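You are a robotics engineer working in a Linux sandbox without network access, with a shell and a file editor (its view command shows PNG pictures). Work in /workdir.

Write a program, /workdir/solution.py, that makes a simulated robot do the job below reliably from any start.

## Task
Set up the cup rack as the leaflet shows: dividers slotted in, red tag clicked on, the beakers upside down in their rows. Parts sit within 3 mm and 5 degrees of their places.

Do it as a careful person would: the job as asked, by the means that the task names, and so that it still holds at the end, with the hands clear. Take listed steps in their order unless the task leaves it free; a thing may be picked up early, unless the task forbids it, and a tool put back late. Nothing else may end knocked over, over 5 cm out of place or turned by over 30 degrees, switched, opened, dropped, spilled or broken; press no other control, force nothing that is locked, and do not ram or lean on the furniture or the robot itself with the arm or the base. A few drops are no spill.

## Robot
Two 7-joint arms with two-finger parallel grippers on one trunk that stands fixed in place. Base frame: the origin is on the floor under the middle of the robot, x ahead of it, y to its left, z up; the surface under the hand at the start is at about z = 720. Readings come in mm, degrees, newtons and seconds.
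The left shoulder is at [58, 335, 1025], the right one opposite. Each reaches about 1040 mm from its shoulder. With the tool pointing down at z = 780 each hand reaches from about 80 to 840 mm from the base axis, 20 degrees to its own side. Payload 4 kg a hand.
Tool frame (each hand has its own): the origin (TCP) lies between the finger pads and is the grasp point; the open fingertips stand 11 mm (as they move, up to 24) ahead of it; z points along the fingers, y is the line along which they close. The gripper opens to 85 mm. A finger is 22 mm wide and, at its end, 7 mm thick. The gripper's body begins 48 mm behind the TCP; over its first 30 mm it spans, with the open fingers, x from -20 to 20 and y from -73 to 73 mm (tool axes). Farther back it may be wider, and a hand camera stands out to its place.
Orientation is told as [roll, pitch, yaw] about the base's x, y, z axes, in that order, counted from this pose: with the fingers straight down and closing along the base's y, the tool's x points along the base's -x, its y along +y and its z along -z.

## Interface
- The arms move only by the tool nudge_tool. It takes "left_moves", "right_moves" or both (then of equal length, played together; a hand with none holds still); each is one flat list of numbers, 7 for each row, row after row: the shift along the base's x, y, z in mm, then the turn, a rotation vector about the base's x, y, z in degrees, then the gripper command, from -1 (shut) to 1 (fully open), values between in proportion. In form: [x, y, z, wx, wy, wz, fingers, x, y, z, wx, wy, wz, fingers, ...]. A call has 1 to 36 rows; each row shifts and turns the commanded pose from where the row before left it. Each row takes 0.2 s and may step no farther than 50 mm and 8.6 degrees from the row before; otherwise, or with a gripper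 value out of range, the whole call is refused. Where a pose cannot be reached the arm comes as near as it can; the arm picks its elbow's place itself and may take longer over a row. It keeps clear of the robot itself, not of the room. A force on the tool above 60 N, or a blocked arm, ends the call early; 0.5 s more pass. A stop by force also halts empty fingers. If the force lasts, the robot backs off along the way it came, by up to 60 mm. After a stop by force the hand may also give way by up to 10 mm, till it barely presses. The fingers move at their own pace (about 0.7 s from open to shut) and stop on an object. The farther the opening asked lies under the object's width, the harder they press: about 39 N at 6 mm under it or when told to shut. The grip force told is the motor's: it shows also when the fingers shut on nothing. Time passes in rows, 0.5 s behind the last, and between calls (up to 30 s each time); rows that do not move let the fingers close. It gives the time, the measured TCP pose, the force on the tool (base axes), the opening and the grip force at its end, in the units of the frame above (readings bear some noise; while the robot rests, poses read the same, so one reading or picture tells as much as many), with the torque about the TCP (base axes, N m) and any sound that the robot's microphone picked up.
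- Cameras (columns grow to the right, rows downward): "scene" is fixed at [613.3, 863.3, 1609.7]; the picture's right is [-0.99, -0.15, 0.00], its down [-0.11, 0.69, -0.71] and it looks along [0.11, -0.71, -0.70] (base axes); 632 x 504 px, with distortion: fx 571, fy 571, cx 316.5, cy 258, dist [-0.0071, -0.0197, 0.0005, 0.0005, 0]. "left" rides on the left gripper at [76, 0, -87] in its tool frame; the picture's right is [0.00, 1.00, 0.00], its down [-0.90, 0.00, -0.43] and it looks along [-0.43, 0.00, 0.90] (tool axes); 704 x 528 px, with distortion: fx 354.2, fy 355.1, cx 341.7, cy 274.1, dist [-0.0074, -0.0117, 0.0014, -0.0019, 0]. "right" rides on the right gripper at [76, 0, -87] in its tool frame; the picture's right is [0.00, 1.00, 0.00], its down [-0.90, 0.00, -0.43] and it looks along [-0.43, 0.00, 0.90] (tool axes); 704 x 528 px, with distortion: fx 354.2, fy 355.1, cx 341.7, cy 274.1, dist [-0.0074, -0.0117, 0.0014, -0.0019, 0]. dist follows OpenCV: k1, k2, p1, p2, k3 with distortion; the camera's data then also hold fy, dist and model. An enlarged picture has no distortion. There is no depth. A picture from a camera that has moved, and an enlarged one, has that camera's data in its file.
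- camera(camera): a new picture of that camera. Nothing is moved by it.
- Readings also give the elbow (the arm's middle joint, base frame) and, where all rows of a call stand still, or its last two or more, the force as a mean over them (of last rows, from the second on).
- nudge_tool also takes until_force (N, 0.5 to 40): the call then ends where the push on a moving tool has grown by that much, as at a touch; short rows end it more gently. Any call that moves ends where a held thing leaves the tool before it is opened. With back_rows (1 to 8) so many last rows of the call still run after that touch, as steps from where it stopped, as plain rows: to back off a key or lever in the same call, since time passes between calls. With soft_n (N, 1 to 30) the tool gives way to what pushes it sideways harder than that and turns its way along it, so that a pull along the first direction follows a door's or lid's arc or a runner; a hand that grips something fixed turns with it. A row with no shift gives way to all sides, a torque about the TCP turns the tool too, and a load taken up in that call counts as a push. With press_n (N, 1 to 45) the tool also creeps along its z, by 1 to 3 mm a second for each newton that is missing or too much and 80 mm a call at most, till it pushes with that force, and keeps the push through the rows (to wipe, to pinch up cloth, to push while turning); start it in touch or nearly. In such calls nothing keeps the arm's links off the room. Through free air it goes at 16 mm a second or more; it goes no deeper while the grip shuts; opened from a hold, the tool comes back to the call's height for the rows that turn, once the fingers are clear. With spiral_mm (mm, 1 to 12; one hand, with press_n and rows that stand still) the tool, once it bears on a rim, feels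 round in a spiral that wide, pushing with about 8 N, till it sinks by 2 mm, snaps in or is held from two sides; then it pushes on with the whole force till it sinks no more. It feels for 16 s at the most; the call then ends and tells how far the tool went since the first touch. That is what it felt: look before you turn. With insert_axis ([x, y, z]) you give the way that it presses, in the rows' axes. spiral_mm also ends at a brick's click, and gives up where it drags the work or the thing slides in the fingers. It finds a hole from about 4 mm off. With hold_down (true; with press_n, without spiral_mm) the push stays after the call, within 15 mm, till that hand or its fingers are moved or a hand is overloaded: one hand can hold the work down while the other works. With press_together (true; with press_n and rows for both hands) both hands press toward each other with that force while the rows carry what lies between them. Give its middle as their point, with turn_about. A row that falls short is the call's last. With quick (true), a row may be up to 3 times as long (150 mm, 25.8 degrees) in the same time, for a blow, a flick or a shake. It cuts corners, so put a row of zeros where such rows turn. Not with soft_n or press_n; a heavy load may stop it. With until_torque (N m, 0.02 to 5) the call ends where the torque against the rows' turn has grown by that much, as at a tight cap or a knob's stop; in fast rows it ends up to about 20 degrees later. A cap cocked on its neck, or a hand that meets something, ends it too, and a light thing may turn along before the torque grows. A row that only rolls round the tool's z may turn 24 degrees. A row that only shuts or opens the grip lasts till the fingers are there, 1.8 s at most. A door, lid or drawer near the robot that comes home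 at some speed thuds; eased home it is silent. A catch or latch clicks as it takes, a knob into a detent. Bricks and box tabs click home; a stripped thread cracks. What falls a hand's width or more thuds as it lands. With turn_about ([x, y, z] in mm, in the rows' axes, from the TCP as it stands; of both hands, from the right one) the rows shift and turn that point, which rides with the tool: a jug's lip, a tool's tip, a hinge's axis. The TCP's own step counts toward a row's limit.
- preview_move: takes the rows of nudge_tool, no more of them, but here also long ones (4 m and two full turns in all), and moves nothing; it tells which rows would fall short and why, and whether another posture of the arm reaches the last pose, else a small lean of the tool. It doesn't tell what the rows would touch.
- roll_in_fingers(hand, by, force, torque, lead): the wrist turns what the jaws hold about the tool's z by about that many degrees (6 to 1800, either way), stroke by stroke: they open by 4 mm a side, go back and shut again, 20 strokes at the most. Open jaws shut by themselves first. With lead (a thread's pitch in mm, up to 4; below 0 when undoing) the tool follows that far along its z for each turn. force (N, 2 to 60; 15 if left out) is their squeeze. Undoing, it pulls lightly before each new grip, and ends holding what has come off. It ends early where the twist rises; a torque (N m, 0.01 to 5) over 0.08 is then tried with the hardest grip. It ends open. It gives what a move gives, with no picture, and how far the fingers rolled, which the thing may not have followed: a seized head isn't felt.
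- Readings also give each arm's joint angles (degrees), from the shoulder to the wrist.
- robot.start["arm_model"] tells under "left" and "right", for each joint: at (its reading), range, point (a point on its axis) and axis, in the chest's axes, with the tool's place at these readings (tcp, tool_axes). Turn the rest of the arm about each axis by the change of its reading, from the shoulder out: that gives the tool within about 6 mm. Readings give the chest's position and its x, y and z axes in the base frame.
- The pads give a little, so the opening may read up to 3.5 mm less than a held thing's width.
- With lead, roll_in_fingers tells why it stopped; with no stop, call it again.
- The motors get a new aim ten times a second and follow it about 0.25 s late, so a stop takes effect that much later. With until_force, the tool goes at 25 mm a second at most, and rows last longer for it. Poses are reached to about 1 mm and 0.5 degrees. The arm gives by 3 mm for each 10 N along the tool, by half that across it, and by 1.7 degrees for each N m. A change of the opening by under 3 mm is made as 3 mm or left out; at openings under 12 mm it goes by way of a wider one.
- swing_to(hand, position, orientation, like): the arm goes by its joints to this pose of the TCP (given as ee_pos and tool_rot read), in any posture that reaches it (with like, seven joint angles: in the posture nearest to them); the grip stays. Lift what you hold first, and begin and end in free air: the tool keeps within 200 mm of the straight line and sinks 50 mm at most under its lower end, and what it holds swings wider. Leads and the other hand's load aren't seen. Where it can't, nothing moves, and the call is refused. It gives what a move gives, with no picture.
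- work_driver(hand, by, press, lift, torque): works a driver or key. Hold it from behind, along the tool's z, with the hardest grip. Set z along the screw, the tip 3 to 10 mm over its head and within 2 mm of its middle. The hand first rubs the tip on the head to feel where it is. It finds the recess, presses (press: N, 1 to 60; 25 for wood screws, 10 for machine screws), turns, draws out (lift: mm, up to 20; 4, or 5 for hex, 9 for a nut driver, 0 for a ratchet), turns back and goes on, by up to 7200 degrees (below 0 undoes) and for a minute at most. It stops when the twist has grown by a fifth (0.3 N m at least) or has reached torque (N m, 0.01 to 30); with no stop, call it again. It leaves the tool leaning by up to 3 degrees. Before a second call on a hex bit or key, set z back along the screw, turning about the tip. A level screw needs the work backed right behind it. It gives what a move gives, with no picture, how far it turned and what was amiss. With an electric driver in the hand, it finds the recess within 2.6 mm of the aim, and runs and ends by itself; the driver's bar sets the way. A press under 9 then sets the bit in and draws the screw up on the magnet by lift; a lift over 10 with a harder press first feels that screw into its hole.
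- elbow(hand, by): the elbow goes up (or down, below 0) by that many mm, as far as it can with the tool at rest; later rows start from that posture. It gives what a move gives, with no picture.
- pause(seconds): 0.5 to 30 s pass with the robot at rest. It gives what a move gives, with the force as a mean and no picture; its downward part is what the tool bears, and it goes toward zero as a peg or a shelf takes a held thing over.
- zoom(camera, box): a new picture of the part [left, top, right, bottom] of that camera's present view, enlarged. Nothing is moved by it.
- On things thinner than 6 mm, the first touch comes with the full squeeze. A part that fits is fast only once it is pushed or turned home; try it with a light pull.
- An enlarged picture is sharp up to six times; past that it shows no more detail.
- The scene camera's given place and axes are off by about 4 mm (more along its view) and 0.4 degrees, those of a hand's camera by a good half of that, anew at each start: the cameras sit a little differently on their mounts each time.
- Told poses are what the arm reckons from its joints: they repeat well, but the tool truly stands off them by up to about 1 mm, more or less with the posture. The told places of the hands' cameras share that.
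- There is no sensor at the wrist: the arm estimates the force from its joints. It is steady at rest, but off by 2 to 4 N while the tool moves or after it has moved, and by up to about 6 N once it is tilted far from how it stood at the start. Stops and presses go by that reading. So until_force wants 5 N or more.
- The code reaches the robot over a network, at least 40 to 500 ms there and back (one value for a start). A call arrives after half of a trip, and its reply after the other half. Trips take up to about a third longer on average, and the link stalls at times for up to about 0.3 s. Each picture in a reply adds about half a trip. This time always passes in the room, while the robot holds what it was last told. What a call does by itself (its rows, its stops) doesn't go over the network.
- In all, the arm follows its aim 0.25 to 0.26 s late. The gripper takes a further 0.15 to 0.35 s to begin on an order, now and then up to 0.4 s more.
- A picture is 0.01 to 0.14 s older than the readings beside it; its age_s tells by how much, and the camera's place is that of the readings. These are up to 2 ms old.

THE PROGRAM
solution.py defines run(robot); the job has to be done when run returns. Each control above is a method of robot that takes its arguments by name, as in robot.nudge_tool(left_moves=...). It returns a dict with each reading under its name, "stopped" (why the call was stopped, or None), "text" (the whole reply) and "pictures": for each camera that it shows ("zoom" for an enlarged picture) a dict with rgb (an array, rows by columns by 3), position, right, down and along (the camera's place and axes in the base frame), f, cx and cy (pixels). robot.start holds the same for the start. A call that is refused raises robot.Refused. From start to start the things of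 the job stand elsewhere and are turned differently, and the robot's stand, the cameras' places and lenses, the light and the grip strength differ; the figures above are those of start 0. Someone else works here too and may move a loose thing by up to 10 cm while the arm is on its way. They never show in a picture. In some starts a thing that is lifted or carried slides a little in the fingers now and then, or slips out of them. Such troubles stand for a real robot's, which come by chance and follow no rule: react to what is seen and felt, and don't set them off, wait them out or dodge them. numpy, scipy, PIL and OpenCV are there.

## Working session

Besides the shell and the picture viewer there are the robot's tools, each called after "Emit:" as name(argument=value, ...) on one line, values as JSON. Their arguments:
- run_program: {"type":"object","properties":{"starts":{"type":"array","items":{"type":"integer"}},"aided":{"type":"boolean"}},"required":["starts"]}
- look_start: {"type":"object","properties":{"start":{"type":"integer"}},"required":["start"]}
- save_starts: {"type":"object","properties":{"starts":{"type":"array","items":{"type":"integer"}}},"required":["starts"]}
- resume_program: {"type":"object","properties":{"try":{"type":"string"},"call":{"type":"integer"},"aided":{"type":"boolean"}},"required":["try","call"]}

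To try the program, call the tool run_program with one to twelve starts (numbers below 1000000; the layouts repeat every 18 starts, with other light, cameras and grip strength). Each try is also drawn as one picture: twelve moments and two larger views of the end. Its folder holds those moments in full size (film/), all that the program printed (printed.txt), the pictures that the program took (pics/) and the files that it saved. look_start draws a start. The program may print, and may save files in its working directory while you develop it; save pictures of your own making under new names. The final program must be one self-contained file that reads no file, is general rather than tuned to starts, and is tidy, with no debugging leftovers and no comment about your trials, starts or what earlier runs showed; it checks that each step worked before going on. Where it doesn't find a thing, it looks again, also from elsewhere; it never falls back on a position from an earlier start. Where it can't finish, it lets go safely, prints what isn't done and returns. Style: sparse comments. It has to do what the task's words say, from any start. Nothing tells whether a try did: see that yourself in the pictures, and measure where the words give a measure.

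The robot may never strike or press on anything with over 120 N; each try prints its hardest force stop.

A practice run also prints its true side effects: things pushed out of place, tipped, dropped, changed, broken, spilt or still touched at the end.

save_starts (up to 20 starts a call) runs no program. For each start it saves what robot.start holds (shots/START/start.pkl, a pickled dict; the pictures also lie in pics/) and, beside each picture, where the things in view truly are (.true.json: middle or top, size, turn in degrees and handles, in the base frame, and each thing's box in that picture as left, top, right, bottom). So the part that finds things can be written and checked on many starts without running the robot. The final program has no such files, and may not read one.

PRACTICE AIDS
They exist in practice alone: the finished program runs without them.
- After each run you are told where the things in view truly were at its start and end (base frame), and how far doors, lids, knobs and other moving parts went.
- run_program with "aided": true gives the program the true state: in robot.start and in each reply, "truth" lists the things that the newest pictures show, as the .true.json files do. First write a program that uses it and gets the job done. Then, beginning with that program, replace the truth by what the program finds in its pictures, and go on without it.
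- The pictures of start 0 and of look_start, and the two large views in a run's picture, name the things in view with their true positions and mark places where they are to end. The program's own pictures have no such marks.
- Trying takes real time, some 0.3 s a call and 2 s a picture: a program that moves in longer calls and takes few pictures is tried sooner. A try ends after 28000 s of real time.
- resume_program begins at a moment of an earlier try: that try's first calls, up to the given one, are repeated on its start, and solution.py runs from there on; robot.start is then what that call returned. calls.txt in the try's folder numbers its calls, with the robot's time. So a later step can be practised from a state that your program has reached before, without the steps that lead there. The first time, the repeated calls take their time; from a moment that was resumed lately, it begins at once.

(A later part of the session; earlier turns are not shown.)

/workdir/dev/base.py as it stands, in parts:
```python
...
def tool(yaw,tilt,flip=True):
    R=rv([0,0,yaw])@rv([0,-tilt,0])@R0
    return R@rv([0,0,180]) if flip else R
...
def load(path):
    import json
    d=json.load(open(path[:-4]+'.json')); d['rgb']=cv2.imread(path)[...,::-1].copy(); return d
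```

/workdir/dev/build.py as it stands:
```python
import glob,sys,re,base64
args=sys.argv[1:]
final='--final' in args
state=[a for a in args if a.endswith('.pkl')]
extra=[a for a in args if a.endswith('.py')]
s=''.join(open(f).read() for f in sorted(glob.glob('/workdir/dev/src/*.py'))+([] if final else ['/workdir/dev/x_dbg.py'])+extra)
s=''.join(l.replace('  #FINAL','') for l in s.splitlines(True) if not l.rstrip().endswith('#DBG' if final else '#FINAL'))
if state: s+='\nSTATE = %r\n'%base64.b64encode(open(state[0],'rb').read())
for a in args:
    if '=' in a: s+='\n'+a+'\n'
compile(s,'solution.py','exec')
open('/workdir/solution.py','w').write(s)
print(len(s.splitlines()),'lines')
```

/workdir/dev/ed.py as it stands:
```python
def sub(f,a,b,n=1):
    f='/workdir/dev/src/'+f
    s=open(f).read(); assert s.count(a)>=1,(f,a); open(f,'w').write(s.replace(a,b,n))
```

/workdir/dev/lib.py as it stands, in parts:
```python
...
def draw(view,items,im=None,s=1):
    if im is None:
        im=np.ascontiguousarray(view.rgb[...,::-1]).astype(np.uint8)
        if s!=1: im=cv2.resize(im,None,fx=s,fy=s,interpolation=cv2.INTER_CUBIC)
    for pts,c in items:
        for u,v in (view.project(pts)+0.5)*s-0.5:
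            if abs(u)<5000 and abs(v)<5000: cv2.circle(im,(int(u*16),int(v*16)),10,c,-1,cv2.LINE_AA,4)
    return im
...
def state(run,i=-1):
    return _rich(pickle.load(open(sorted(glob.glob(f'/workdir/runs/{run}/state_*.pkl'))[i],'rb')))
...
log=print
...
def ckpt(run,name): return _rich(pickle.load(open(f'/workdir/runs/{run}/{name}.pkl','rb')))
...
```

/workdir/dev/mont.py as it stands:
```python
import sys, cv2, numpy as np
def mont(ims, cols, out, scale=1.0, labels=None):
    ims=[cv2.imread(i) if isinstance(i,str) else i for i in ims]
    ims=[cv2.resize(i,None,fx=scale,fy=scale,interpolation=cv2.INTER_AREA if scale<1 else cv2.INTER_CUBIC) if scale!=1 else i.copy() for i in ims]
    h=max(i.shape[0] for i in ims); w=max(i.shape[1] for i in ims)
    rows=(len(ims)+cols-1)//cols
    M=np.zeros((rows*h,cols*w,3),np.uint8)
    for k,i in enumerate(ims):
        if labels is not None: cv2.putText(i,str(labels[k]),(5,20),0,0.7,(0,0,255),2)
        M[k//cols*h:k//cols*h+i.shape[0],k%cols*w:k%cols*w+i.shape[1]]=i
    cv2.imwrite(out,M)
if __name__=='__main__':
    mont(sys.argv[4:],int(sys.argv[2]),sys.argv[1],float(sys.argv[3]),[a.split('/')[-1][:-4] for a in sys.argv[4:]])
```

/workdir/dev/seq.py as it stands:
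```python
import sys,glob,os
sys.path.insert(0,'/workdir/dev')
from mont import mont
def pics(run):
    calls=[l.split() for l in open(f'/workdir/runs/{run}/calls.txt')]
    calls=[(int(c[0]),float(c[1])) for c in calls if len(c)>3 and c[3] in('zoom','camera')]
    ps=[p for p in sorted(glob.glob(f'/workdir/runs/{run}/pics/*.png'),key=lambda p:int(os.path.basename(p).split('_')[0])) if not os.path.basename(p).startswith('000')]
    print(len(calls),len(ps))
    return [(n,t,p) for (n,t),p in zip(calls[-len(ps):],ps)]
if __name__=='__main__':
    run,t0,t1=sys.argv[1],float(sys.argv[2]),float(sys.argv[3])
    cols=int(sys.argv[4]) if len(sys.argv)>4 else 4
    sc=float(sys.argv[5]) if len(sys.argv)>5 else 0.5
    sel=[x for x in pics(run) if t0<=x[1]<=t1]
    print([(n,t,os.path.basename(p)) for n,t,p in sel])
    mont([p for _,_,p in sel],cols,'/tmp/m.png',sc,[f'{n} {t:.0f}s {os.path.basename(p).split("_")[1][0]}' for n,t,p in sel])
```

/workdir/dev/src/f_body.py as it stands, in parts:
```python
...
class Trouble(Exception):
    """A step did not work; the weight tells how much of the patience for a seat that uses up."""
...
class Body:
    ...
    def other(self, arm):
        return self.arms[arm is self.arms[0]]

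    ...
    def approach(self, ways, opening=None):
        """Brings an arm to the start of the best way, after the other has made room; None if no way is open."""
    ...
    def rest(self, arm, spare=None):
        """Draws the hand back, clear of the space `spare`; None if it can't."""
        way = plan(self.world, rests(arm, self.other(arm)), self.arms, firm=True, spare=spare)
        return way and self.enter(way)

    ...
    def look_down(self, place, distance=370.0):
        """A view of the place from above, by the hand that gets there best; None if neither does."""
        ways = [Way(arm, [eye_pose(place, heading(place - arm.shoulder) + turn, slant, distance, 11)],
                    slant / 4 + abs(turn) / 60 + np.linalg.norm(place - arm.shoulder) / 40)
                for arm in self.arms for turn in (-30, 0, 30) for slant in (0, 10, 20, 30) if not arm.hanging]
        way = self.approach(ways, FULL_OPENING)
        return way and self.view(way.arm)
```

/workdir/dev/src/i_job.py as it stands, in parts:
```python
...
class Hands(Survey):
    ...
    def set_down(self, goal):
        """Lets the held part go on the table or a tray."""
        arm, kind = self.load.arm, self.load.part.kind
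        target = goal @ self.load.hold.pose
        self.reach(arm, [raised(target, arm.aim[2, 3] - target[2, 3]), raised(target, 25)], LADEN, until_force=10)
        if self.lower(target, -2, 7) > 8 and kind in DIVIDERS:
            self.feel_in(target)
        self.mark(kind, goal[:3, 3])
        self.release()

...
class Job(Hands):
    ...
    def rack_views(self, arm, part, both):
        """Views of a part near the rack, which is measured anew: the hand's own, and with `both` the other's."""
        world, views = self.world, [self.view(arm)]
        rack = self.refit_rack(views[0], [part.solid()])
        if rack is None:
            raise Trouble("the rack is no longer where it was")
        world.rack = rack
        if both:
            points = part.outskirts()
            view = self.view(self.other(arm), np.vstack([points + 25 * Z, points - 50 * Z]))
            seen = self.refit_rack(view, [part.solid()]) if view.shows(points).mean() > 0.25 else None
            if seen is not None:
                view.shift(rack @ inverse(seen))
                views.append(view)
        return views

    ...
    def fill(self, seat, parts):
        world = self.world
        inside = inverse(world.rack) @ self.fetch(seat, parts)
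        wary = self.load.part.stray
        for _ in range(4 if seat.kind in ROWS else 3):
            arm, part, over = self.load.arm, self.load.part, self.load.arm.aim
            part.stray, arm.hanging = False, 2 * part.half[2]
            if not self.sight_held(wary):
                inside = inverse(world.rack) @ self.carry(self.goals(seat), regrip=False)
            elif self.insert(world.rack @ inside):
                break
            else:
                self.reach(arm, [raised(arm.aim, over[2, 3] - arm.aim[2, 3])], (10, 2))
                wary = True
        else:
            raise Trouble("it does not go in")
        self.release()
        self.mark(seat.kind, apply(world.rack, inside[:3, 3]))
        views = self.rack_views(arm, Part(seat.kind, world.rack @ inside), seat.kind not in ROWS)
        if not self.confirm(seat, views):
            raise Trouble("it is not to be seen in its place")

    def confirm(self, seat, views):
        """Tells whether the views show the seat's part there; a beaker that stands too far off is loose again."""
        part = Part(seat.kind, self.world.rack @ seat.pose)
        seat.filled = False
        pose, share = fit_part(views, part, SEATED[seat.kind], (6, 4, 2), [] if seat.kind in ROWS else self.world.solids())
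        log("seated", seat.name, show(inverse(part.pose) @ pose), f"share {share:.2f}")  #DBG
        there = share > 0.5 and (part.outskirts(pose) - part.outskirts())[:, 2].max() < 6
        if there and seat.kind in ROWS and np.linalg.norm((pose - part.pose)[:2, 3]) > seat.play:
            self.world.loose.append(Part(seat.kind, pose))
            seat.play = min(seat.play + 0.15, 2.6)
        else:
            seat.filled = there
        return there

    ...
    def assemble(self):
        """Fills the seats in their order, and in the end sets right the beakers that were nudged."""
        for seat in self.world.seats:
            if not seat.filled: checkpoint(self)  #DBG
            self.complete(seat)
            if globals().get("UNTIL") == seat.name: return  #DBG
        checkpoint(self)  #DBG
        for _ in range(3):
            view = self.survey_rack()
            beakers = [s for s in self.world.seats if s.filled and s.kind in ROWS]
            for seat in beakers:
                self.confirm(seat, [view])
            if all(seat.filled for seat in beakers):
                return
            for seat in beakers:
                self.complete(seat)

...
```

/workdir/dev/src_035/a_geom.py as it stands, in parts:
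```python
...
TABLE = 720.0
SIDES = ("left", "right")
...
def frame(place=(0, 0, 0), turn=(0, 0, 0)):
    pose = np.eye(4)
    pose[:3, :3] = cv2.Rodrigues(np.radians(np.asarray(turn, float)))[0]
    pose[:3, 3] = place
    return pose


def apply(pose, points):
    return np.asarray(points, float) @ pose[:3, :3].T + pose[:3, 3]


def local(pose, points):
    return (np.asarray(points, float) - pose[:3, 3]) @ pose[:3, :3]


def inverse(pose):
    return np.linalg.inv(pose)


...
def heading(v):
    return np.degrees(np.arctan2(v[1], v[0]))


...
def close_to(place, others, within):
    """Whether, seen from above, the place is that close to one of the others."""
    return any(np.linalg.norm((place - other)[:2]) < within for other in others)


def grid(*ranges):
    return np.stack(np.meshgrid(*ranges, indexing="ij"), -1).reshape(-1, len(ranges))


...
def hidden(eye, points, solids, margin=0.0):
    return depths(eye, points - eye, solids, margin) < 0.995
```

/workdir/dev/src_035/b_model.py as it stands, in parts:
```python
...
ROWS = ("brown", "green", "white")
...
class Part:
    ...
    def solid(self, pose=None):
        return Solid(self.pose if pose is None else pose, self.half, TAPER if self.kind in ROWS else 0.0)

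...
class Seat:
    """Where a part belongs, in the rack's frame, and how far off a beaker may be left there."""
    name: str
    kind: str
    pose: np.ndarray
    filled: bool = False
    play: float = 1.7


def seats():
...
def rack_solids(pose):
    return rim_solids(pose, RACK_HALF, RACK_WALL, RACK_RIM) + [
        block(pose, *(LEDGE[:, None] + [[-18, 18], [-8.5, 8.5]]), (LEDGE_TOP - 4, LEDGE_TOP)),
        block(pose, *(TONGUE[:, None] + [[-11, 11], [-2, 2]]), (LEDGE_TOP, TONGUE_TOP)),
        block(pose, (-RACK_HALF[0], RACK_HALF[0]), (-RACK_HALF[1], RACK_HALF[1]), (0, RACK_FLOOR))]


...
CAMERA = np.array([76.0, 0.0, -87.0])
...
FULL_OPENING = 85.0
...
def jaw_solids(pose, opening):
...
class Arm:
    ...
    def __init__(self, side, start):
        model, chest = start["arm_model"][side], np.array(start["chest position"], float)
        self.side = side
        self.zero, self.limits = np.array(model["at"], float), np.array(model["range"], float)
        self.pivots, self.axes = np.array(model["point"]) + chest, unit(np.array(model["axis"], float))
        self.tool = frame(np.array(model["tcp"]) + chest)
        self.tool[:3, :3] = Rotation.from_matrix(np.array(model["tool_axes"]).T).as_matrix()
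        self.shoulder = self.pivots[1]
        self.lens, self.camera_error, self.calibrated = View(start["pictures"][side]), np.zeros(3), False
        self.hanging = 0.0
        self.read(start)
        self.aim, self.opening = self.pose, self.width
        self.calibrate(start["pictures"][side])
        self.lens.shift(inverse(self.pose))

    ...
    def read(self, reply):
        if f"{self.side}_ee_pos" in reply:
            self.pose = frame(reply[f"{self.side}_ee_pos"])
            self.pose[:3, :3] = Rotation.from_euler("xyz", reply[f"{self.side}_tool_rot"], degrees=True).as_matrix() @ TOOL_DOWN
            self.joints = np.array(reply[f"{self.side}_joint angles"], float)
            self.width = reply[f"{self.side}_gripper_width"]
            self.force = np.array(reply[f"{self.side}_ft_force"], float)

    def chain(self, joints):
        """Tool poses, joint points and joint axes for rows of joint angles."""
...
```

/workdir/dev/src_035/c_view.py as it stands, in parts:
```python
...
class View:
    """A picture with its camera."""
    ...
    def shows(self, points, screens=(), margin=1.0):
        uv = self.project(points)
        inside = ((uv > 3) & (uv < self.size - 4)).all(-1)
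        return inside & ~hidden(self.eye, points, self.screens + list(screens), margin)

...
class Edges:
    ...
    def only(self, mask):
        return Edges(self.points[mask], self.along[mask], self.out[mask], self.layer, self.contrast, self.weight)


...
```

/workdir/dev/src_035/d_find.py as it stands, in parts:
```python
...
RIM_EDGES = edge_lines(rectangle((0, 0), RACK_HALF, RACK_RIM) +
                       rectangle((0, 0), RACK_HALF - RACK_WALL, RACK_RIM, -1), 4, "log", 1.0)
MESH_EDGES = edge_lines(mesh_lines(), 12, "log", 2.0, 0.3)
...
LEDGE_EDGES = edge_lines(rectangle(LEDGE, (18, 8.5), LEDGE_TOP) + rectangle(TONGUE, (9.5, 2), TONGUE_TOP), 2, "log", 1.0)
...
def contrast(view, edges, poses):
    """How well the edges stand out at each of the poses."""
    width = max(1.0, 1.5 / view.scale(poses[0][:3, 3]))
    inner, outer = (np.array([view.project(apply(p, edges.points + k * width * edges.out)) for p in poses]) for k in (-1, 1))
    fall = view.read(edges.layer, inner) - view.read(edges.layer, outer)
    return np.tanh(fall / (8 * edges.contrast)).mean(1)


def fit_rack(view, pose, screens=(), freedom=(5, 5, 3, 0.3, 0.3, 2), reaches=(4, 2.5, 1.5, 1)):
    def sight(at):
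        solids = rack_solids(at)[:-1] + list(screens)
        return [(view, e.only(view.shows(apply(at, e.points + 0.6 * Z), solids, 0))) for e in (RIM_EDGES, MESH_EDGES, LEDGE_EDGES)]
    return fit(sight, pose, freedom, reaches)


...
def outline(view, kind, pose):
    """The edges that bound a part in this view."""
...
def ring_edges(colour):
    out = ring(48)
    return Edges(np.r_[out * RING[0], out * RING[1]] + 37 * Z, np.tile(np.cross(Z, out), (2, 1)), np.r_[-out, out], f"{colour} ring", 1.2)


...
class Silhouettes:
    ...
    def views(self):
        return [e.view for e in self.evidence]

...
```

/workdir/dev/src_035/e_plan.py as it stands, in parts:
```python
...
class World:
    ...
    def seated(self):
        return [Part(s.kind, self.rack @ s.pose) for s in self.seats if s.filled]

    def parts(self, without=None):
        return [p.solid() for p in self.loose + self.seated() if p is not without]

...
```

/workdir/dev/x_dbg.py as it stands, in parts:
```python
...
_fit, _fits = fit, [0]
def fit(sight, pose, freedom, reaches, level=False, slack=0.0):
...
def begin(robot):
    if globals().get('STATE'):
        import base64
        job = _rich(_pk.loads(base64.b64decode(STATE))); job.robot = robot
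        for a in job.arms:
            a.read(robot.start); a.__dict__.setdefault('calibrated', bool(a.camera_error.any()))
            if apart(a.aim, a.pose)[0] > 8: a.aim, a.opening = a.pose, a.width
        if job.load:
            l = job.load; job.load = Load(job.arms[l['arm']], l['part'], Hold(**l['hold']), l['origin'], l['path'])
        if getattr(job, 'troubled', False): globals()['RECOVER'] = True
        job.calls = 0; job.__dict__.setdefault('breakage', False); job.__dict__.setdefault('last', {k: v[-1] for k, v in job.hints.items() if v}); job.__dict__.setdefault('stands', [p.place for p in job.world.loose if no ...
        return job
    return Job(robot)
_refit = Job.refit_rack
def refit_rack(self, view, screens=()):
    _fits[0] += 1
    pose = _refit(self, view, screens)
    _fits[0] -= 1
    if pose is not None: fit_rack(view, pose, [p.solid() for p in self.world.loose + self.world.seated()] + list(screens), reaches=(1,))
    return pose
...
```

```bash
cd /workdir && cat > dev/t_alias.py <<'EOF'
exec(open('/workdir/dev/lib.py').read())
run='040_start300'
job=ckpt(run,'state_481'); job.world.rack=frame((727.46,-15.94,717.73),(0,0,-89.89))
from seq import pics
P={n:p for n,t,p in pics(run)}
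pic=load(P[524]); v0=View(pic); arm=job.arms[0]
lens=frame(arm.lens.eye); lens[:3,:3]=arm.lens.axes; cam=frame(v0.eye); cam[:3,:3]=v0.axes; tool=cam@inverse(lens)
view=View(pic,tool[:3,:3]@arm.camera_error,jaw_solids(tool,45))
rack=job.world.rack; screens=job.world.parts()
level = frame((*rack[:2, 3], TABLE), heading(rack[:3, 0]) * Z)
G=grid(range(-6,7,3),range(-6,7,3),[0])
poses, shares = zip(*(fit_rack(view, level @ frame(shift), screens) for shift in G))
cs=[]
for seat in job.world.seats[:5]:
    edges = outline(view, seat.kind, level @ seat.pose)
    edges = edges.only(view.shows(apply(level @ seat.pose, edges.points), screens, 0))
    print(seat.name,len(edges.points))
    cs.append(contrast(view, edges, [pose @ seat.pose for pose in poses]) if len(edges.points)>20 else np.zeros(len(poses)))
for g,p,s,c in zip(G,poses,shares,np.array(cs).T): print(g,p[:3,3].round(1),round(s,2),c.round(2))
print([a.camera_error for a in job.arms])
best=poses[12]
pts=[apply(best,e.points)[view.shows(apply(best,e.points+0.6*Z),rack_solids(best)[:-1]+screens,0)] for e in (RIM_EDGES,MESH_EDGES)]
cv2.imwrite('/tmp/a.png',draw(view,[(pts[0],(0,0,255)),(pts[1],(0,255,255))],s=1.5))
EOF
python3 dev/t_alias.py
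```

```text
162 162
back long divider 105
front long divider 11
right short divider 3
middle short divider 24
left short divider 116
[-6 -6  0] [716.9  -8.4 718.5] 0.27 [-0.2  0.   0.   0.  -0.1]
[-6 -3  0] [728.8  -9.2 717.3] 0.43 [ 0.1  0.   0.  -0.1 -0.1]
[-6  0  0] [729.   -8.8 716.6] 0.42 [ 0.1  0.   0.  -0.  -0.1]
[-6  3  0] [728.9  -9.1 716.4] 0.44 [ 0.1  0.   0.  -0.  -0.1]
[-6  6  0] [732.8  -9.8 720.1] 0.17 [-0.1  0.   0.  -0.1 -0.1]
[-3 -6  0] [723.3 -15.9 720.6] 0.27 [-0.3  0.   0.   0.6 -0.1]
[-3 -3  0] [728.4 -16.5 721.9] 0.44 [0.4 0.  0.  0.3 0.4]
[-3  0  0] [728.7 -12.2 718.3] 0.44 [ 0.2  0.   0.  -0.5 -0.1]
[-3  3  0] [729.7 -15.6 720.1] 0.41 [ 0.4  0.   0.   0.9 -0.2]
[-3  6  0] [735.8 -15.2 719.8] 0.28 [-0.1  0.   0.   0.4 -0.3]
[ 0 -6  0] [721.6 -16.3 717.6] 0.61 [-0.6  0.   0.   0.3  0.4]
[ 0 -3  0] [729.  -16.  716.6] 0.83 [ 0.1  0.   0.  -0.8  0. ]
[0 0 0] [728.5 -16.5 717.9] 0.89 [0.3 0.  0.  0.8 0.4]
[0 3 0] [729.1 -15.8 716.1] 0.83 [ 0.1  0.   0.  -0.9 -0.1]
[0 6 0] [732.2 -15.5 715.2] 0.58 [-0.1  0.   0.  -0.9 -0.2]
[ 3 -6  0] [721.6 -16.4 717.7] 0.61 [-0.6  0.   0.   0.4  0.4]
[ 3 -3  0] [728.5 -16.4 717.8] 0.88 [0.3 0.  0.  0.8 0.4]
[3 0 0] [728.5 -16.4 717.8] 0.88 [0.3 0.  0.  0.8 0.4]
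[3 3 0] [729.  -16.  716.7] 0.84 [ 0.1  0.   0.  -0.8  0. ]
[3 6 0] [732.5 -15.8 716.2] 0.59 [-0.1  0.   0.  -0.8  0.1]
[ 6 -6  0] [719.1 -21.4 719.2] 0.21 [-0.4  0.   0.  -0.  -0.1]
[ 6 -3  0] [728.5 -22.1 718.9] 0.39 [ 0.5  0.   0.  -0.   0.2]
[6 0 0] [728.8 -23.8 718.3] 0.41 [ 0.4  0.   0.  -0.   0.1]
[6 3 0] [728.7 -22.  718.5] 0.38 [ 0.4  0.   0.  -0.   0.2]
[6 6 0] [735.9 -21.5 718.1] 0.16 [0.1 0.  0.  0.  0. ]
[array([ 2.3, -0. , -0.4]), array([-0.7,  0.2, -5.8])]
```

View /tmp/a.png

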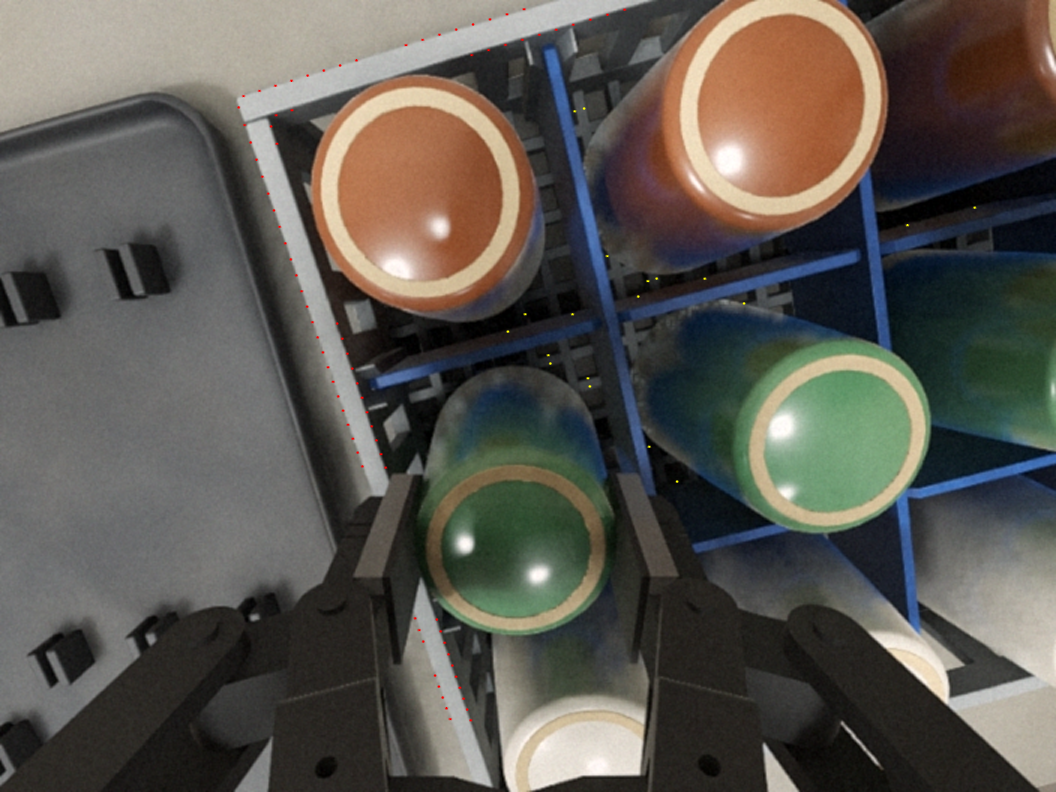

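```bash
cd /workdir && cat > dev/t_drift.py <<'EOF'
exec(open('/workdir/dev/lib.py').read())
job=state('033_start114')
runs=[]
for d in sorted(sum([glob.glob(f'/workdir/runs/{a}*') for a in ('029','03','04')],[])):
    try: L=open(d+'/log.txt').read().splitlines()
    except: continue
    rows=[]; fresh=False
    for l in L:
        if l.startswith('take '): fresh=True
        m=re.match(r'  #\d+ [\d.]+ move (\w+) .*q \[(.*?)\]',l)
        if m: side=m.group(1); q=np.array(m.group(2).split(),float)
        m=re.match(r'  rack \[.*?\] ypr \[(.*?),',l)
        if m: ry=float(m.group(1))
        m=re.match(r'seated (\w+ beaker \d) \[(.*?)\].*share ([\d.]+)',l)
        if m and fresh:
            fresh=False
            if float(m.group(3))<0.5: continue
            v=np.array(eval(m.group(2)))*[1,1,0]; b=apply(frame(turn=ry*Z),v)
            T=job.arms[side=='right'].chain(q[None])[0][0]
            t=local(frame(turn=heading(T[:3,0])*Z),b)
            rows.append((side,b[:2],t[:2]))
    if len(rows)>8: runs.append((d,rows))
for fr in (1,2):
  for g in (0,0.2,0.3,0.4,0.5):
    E=[]
    for d,rows in runs:
        m={'left':np.zeros(2),'right':np.zeros(2)}
        for r in rows:
            e=r[fr]-m[r[0]]; E.append(np.linalg.norm(e))
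            if np.linalg.norm(e)<3: m[r[0]]=m[r[0]]+g*e
    E=np.array(E); print('base' if fr==1 else 'tool',g,len(E),'median %.2f'%np.median(E),'>1.7: %.2f'%(E>1.7).mean(),'>1.4: %.2f'%(E>1.4).mean())
for s in SIDES:
    A=np.array([r[2] for d,rows in runs for r in rows if r[0]==s]); B=np.array([r[1] for d,rows in runs for r in rows if r[0]==s]); print(s,len(A),'tool',np.median(A,0),A.std(0),'base',np.median(B,0))
EOF
python3 dev/t_drift.py
```

```text
base 0 327 median 1.02 >1.7: 0.17 >1.4: 0.30
base 0.2 327 median 0.86 >1.7: 0.09 >1.4: 0.20
base 0.3 327 median 0.84 >1.7: 0.09 >1.4: 0.20
base 0.4 327 median 0.86 >1.7: 0.10 >1.4: 0.20
base 0.5 327 median 0.86 >1.7: 0.11 >1.4: 0.22
tool 0 327 median 1.02 >1.7: 0.17 >1.4: 0.30
tool 0.2 327 median 0.87 >1.7: 0.09 >1.4: 0.19
tool 0.3 327 median 0.85 >1.7: 0.09 >1.4: 0.18
tool 0.4 327 median 0.85 >1.7: 0.09 >1.4: 0.18
tool 0.5 327 median 0.86 >1.7: 0.10 >1.4: 0.20
left 16 tool [-0.5  0.7] [1.6 1.1] base [-0.1  0.5]
right 311 tool [-0.2 -0.4] [0.7 1. ] base [ 0.  -0.4]
```

```bash
cd /workdir && python3 - <<'EOF'
exec(open('dev/ed.py').read())
sub('b_model.py','''    """Where a part belongs, in the rack's frame, and how far off a beaker may be left there."""
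    name: str
    kind: str
    pose: np.ndarray
    filled: bool = False
    play: float = 1.7
''','''    """Where a part belongs, in the rack's frame; for a beaker, also where it was seen and how far off it may be left."""
    name: str
    kind: str
    pose: np.ndarray
    filled: bool = False
    seen: np.ndarray = None
    play: float = 1.6
''')
sub('b_model.py','''        self.hanging = 0.0
''','''        self.hanging, self.drift = 0.0, np.zeros(3)
''')
sub('d_find.py','''def fit_rack(view, pose, screens=(), freedom=(5, 5, 3, 0.3, 0.3, 2), reaches=(4, 2.5, 1.5, 1)):
    def sight(at):
        solids = rack_solids(at)[:-1] + list(screens)
        return [(view, e.only(view.shows(apply(at, e.points + 0.6 * Z), solids, 0))) for e in (RIM_EDGES, MESH_EDGES, LEDGE_EDGES)]
    return fit(sight, pose, freedom, reaches)''','''def fit_rack(view, pose, screens=(), landmarks=()):
    def sight(at):
        solids = rack_solids(at)[:-1] + list(screens)
        own = [e.only(view.shows(apply(at, e.points + 0.6 * Z), solids, 0)) for e in (RIM_EDGES, MESH_EDGES, LEDGE_EDGES)]
        return [(view, edges) for edges in own + list(landmarks)]
    return fit(sight, pose, (5, 5, 3, 0.3, 0.3, 2), (4, 2.5, 1.5, 1))''')
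sub('e_plan.py','''    def parts(self, without=None):''','''    def landmarks(self):
        """In the rack's frame, the rings of the beakers that still stand where they were measured."""
        standing = [p.place for p in self.loose + self.seated()]
        rings = [(ring_edges(s.kind), s.seen) for s in self.seats if s.seen is not None and close_to(apply(self.rack, s.seen), standing, 6)]
        return [replace(edges, points=edges.points + place, weight=0.5) for edges, place in rings]

    def parts(self, without=None):''')
sub('i_job.py','''    def refit_rack(self, view, screens=()):
        """The rack as this view shows it; its mesh and rim may mislead a single fit, so the dividers have a say."""
        screens, rack = self.world.parts() + list(screens), self.world.rack
''','''    def refit_rack(self, view, screens=(), landmarks=()):
        """The rack as this view shows it; its mesh and rim may mislead a single fit, so the dividers have a say."""
        screens, rack = self.world.parts() + list(screens), self.world.rack
        landmarks = [edges.only(view.shows(apply(rack, edges.points + 3 * Z), screens)) for edges in landmarks]
''')
sub('i_job.py','fit_rack(view, level @ frame(shift), screens) for','fit_rack(view, level @ frame(shift), screens, landmarks) for')
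sub('i_job.py','rack = self.refit_rack(views[0], [part.solid()])','rack = self.refit_rack(views[0], [part.solid()], world.landmarks())')
sub('i_job.py','seen = self.refit_rack(view, [part.solid()]) if','seen = self.refit_rack(view, [part.solid()], world.landmarks()) if')
sub('i_job.py','''        target = goal @ self.load.hold.pose
        height = arm.aim[2, 3] - target[2, 3]''','''        target = frame(-arm.drift * (kind in ROWS)) @ goal @ self.load.hold.pose
        height = arm.aim[2, 3] - target[2, 3]''')
sub('i_job.py','''            raise Trouble("it is not to be seen in its place")
''','''            raise Trouble("it is not to be seen in its place")
        if seat.kind in ROWS:
            # A hand misses in much the same way each time.
            arm.drift += 0.3 * np.clip(world.rack[:3, :3] @ (seat.seen - seat.pose[:3, 3]), -2, 2) * [1, 1, 0]
''')
sub('i_job.py','''        if there and seat.kind in ROWS and np.linalg.norm((pose - part.pose)[:2, 3]) > seat.play:
''','''        seat.seen = local(self.world.rack, pose[:3, 3]) if there and seat.kind in ROWS else None
        if seat.seen is not None and not close_to(pose[:3, 3], [part.place], seat.play):
''')
sub('i_job.py','''            for seat in beakers:
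                self.confirm(seat, [view])
''','''            for seat in beakers:
                if view.shows(apply(self.world.rack @ seat.pose, ring_edges(seat.kind).points)).mean() > 0.5:
                    self.confirm(seat, [view])
''')
sub('f_body.py','''        way = self.approach(ways, FULL_OPENING)
        return way and self.view(way.arm)
''','''        way = self.approach(ways, FULL_OPENING)
        surroundings = place + grid(range(-120, 121, 60), range(-120, 121, 60), [0])
        if way and hidden(apply(way.arm.pose, CAMERA), surroundings, self.other(way.arm).solids()).any():
            self.rest(self.other(way.arm))
        return way and self.view(way.arm)
''')
s=open('dev/x_dbg.py').read()
s=s.replace('''def refit_rack(self, view, screens=()):
    _fits[0] += 1
    pose = _refit(self, view, screens)''','''def refit_rack(self, view, screens=(), landmarks=()):
    _fits[0] += 1
    pose = _refit(self, view, screens, landmarks)''').replace(", reaches=(1,))",")")
s=s.replace("a.read(robot.start); ","a.read(robot.start); a.__dict__.setdefault('drift', np.zeros(3)); ")
open('dev/x_dbg.py','w').write(s)
EOF
grep -n "fit_rack(" dev/src/*.py; grep -n "^take\|CHECKP" runs/040_start305/log.txt | sed -n 14,34p | cut -c1-90; sed -n 272,282p runs/035_start305/calls.txt
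```

```text
dev/src/d_find.py:51:def fit_rack(view, pose, screens=(), landmarks=()):
dev/src/d_find.py:85:            tries.append(fit_rack(view, poses[np.argmax(contrast(view, rim, poses))]))
dev/src/i_job.py:232:    def refit_rack(self, view, screens=(), landmarks=()):
dev/src/i_job.py:239:            poses, shares = zip(*(fit_rack(view, level @ frame(shift), screens, landmarks) for shift in grid(shifts, shifts, lifts)))
dev/src/i_job.py:278:        rack = self.refit_rack(views[0], [part.solid()], world.landmarks())
dev/src/i_job.py:285:            seen = self.refit_rack(view, [part.solid()], world.landmarks()) if view.shows(points).mean() > 0.25 else None
dev/src/i_job.py:460:        rack = view and self.refit_rack(view)
221:CHECKPOINT 166
224:take brown right cost 6.9 [693.05, -333.31, 765.73] ypr [-0.0, 0.0, 0.0] -> [692.19, -
243:CHECKPOINT 184
245:take brown right cost 4.0 [838.41, -481.53, 763.67] ypr [-0.0, -0.0, 0.0] -> [837.84, 
264:CHECKPOINT 201
266:take brown right cost 3.1 [693.06, -406.78, 766.07] ypr [-0.0, 0.0, -0.0] -> [692.14, 
285:CHECKPOINT 218
287:take brown right cost 4.0 [692.37, -481.17, 763.76] ypr [-0.0, 0.0, 0.0] -> [692.03, -
306:CHECKPOINT 235
308:take green right cost 3.1 [765.56, -333.42, 763.99] ypr [-0.0, -0.0, -0.0] -> [765.33,
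327:CHECKPOINT 252
329:take green right cost 2.7 [765.46, -407.36, 764.26] ypr [-0.0, 0.0, -0.0] -> [765.14, 
348:CHECKPOINT 269
350:take green right cost 3.9 [838.46, -333.53, 764.44] ypr [-0.0, -0.0, 0.0] -> [838.09, 
369:CHECKPOINT 286
371:take green right cost 5.1 [838.24, -407.21, 765.32] ypr [-0.0, -0.0, -0.0] -> [838.09,
389:CHECKPOINT 302
391:take white right cost 2.8 [618.75, -333.12, 761.46] ypr [0.0, -0.0, -0.0] -> [619.05, 
409:CHECKPOINT 318
411:take white right cost 2.8 [765.3, -482.04, 762.16] ypr [0.0, 0.0, 0.0] -> [765.08, -48
429:CHECKPOINT 334
272 556.5 s nudge_tool
273 558.1 s nudge_tool
274 559.4 s nudge_tool
275 560.8 s nudge_tool
276 561.8 s nudge_tool
277 562.0 s camera
278 566.5 s nudge_tool
279 566.8 s camera
280 569.9 s nudge_tool
281 570.1 s camera
282 574.1 s nudge_tool
```

```bash
cd /workdir && python3 dev/build.py && python3 -c "import ast;ast.parse(open('solution.py').read());print('ok')" && wc -l solution.py dev/src/*.py && ls runs | tail -20
```

```text
2466 lines
ok
  2466 solution.py
   137 dev/src/a_geom.py
   273 dev/src/b_model.py
   186 dev/src/c_view.py
   376 dev/src/d_find.py
   222 dev/src/e_plan.py
   159 dev/src/f_body.py
   210 dev/src/g_survey.py
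   276 dev/src/h_grasp.py
   541 dev/src/i_job.py
  4846 total
033_start114
033_start115
033_start116
033_start117
034_start118
034_start119
034_start120
034_start121
035_start300
035_start301
035_start302
035_start303
035_start304
035_start305
036_start305
037_start305
038_start300
039_start300
040_start300
040_start305
```

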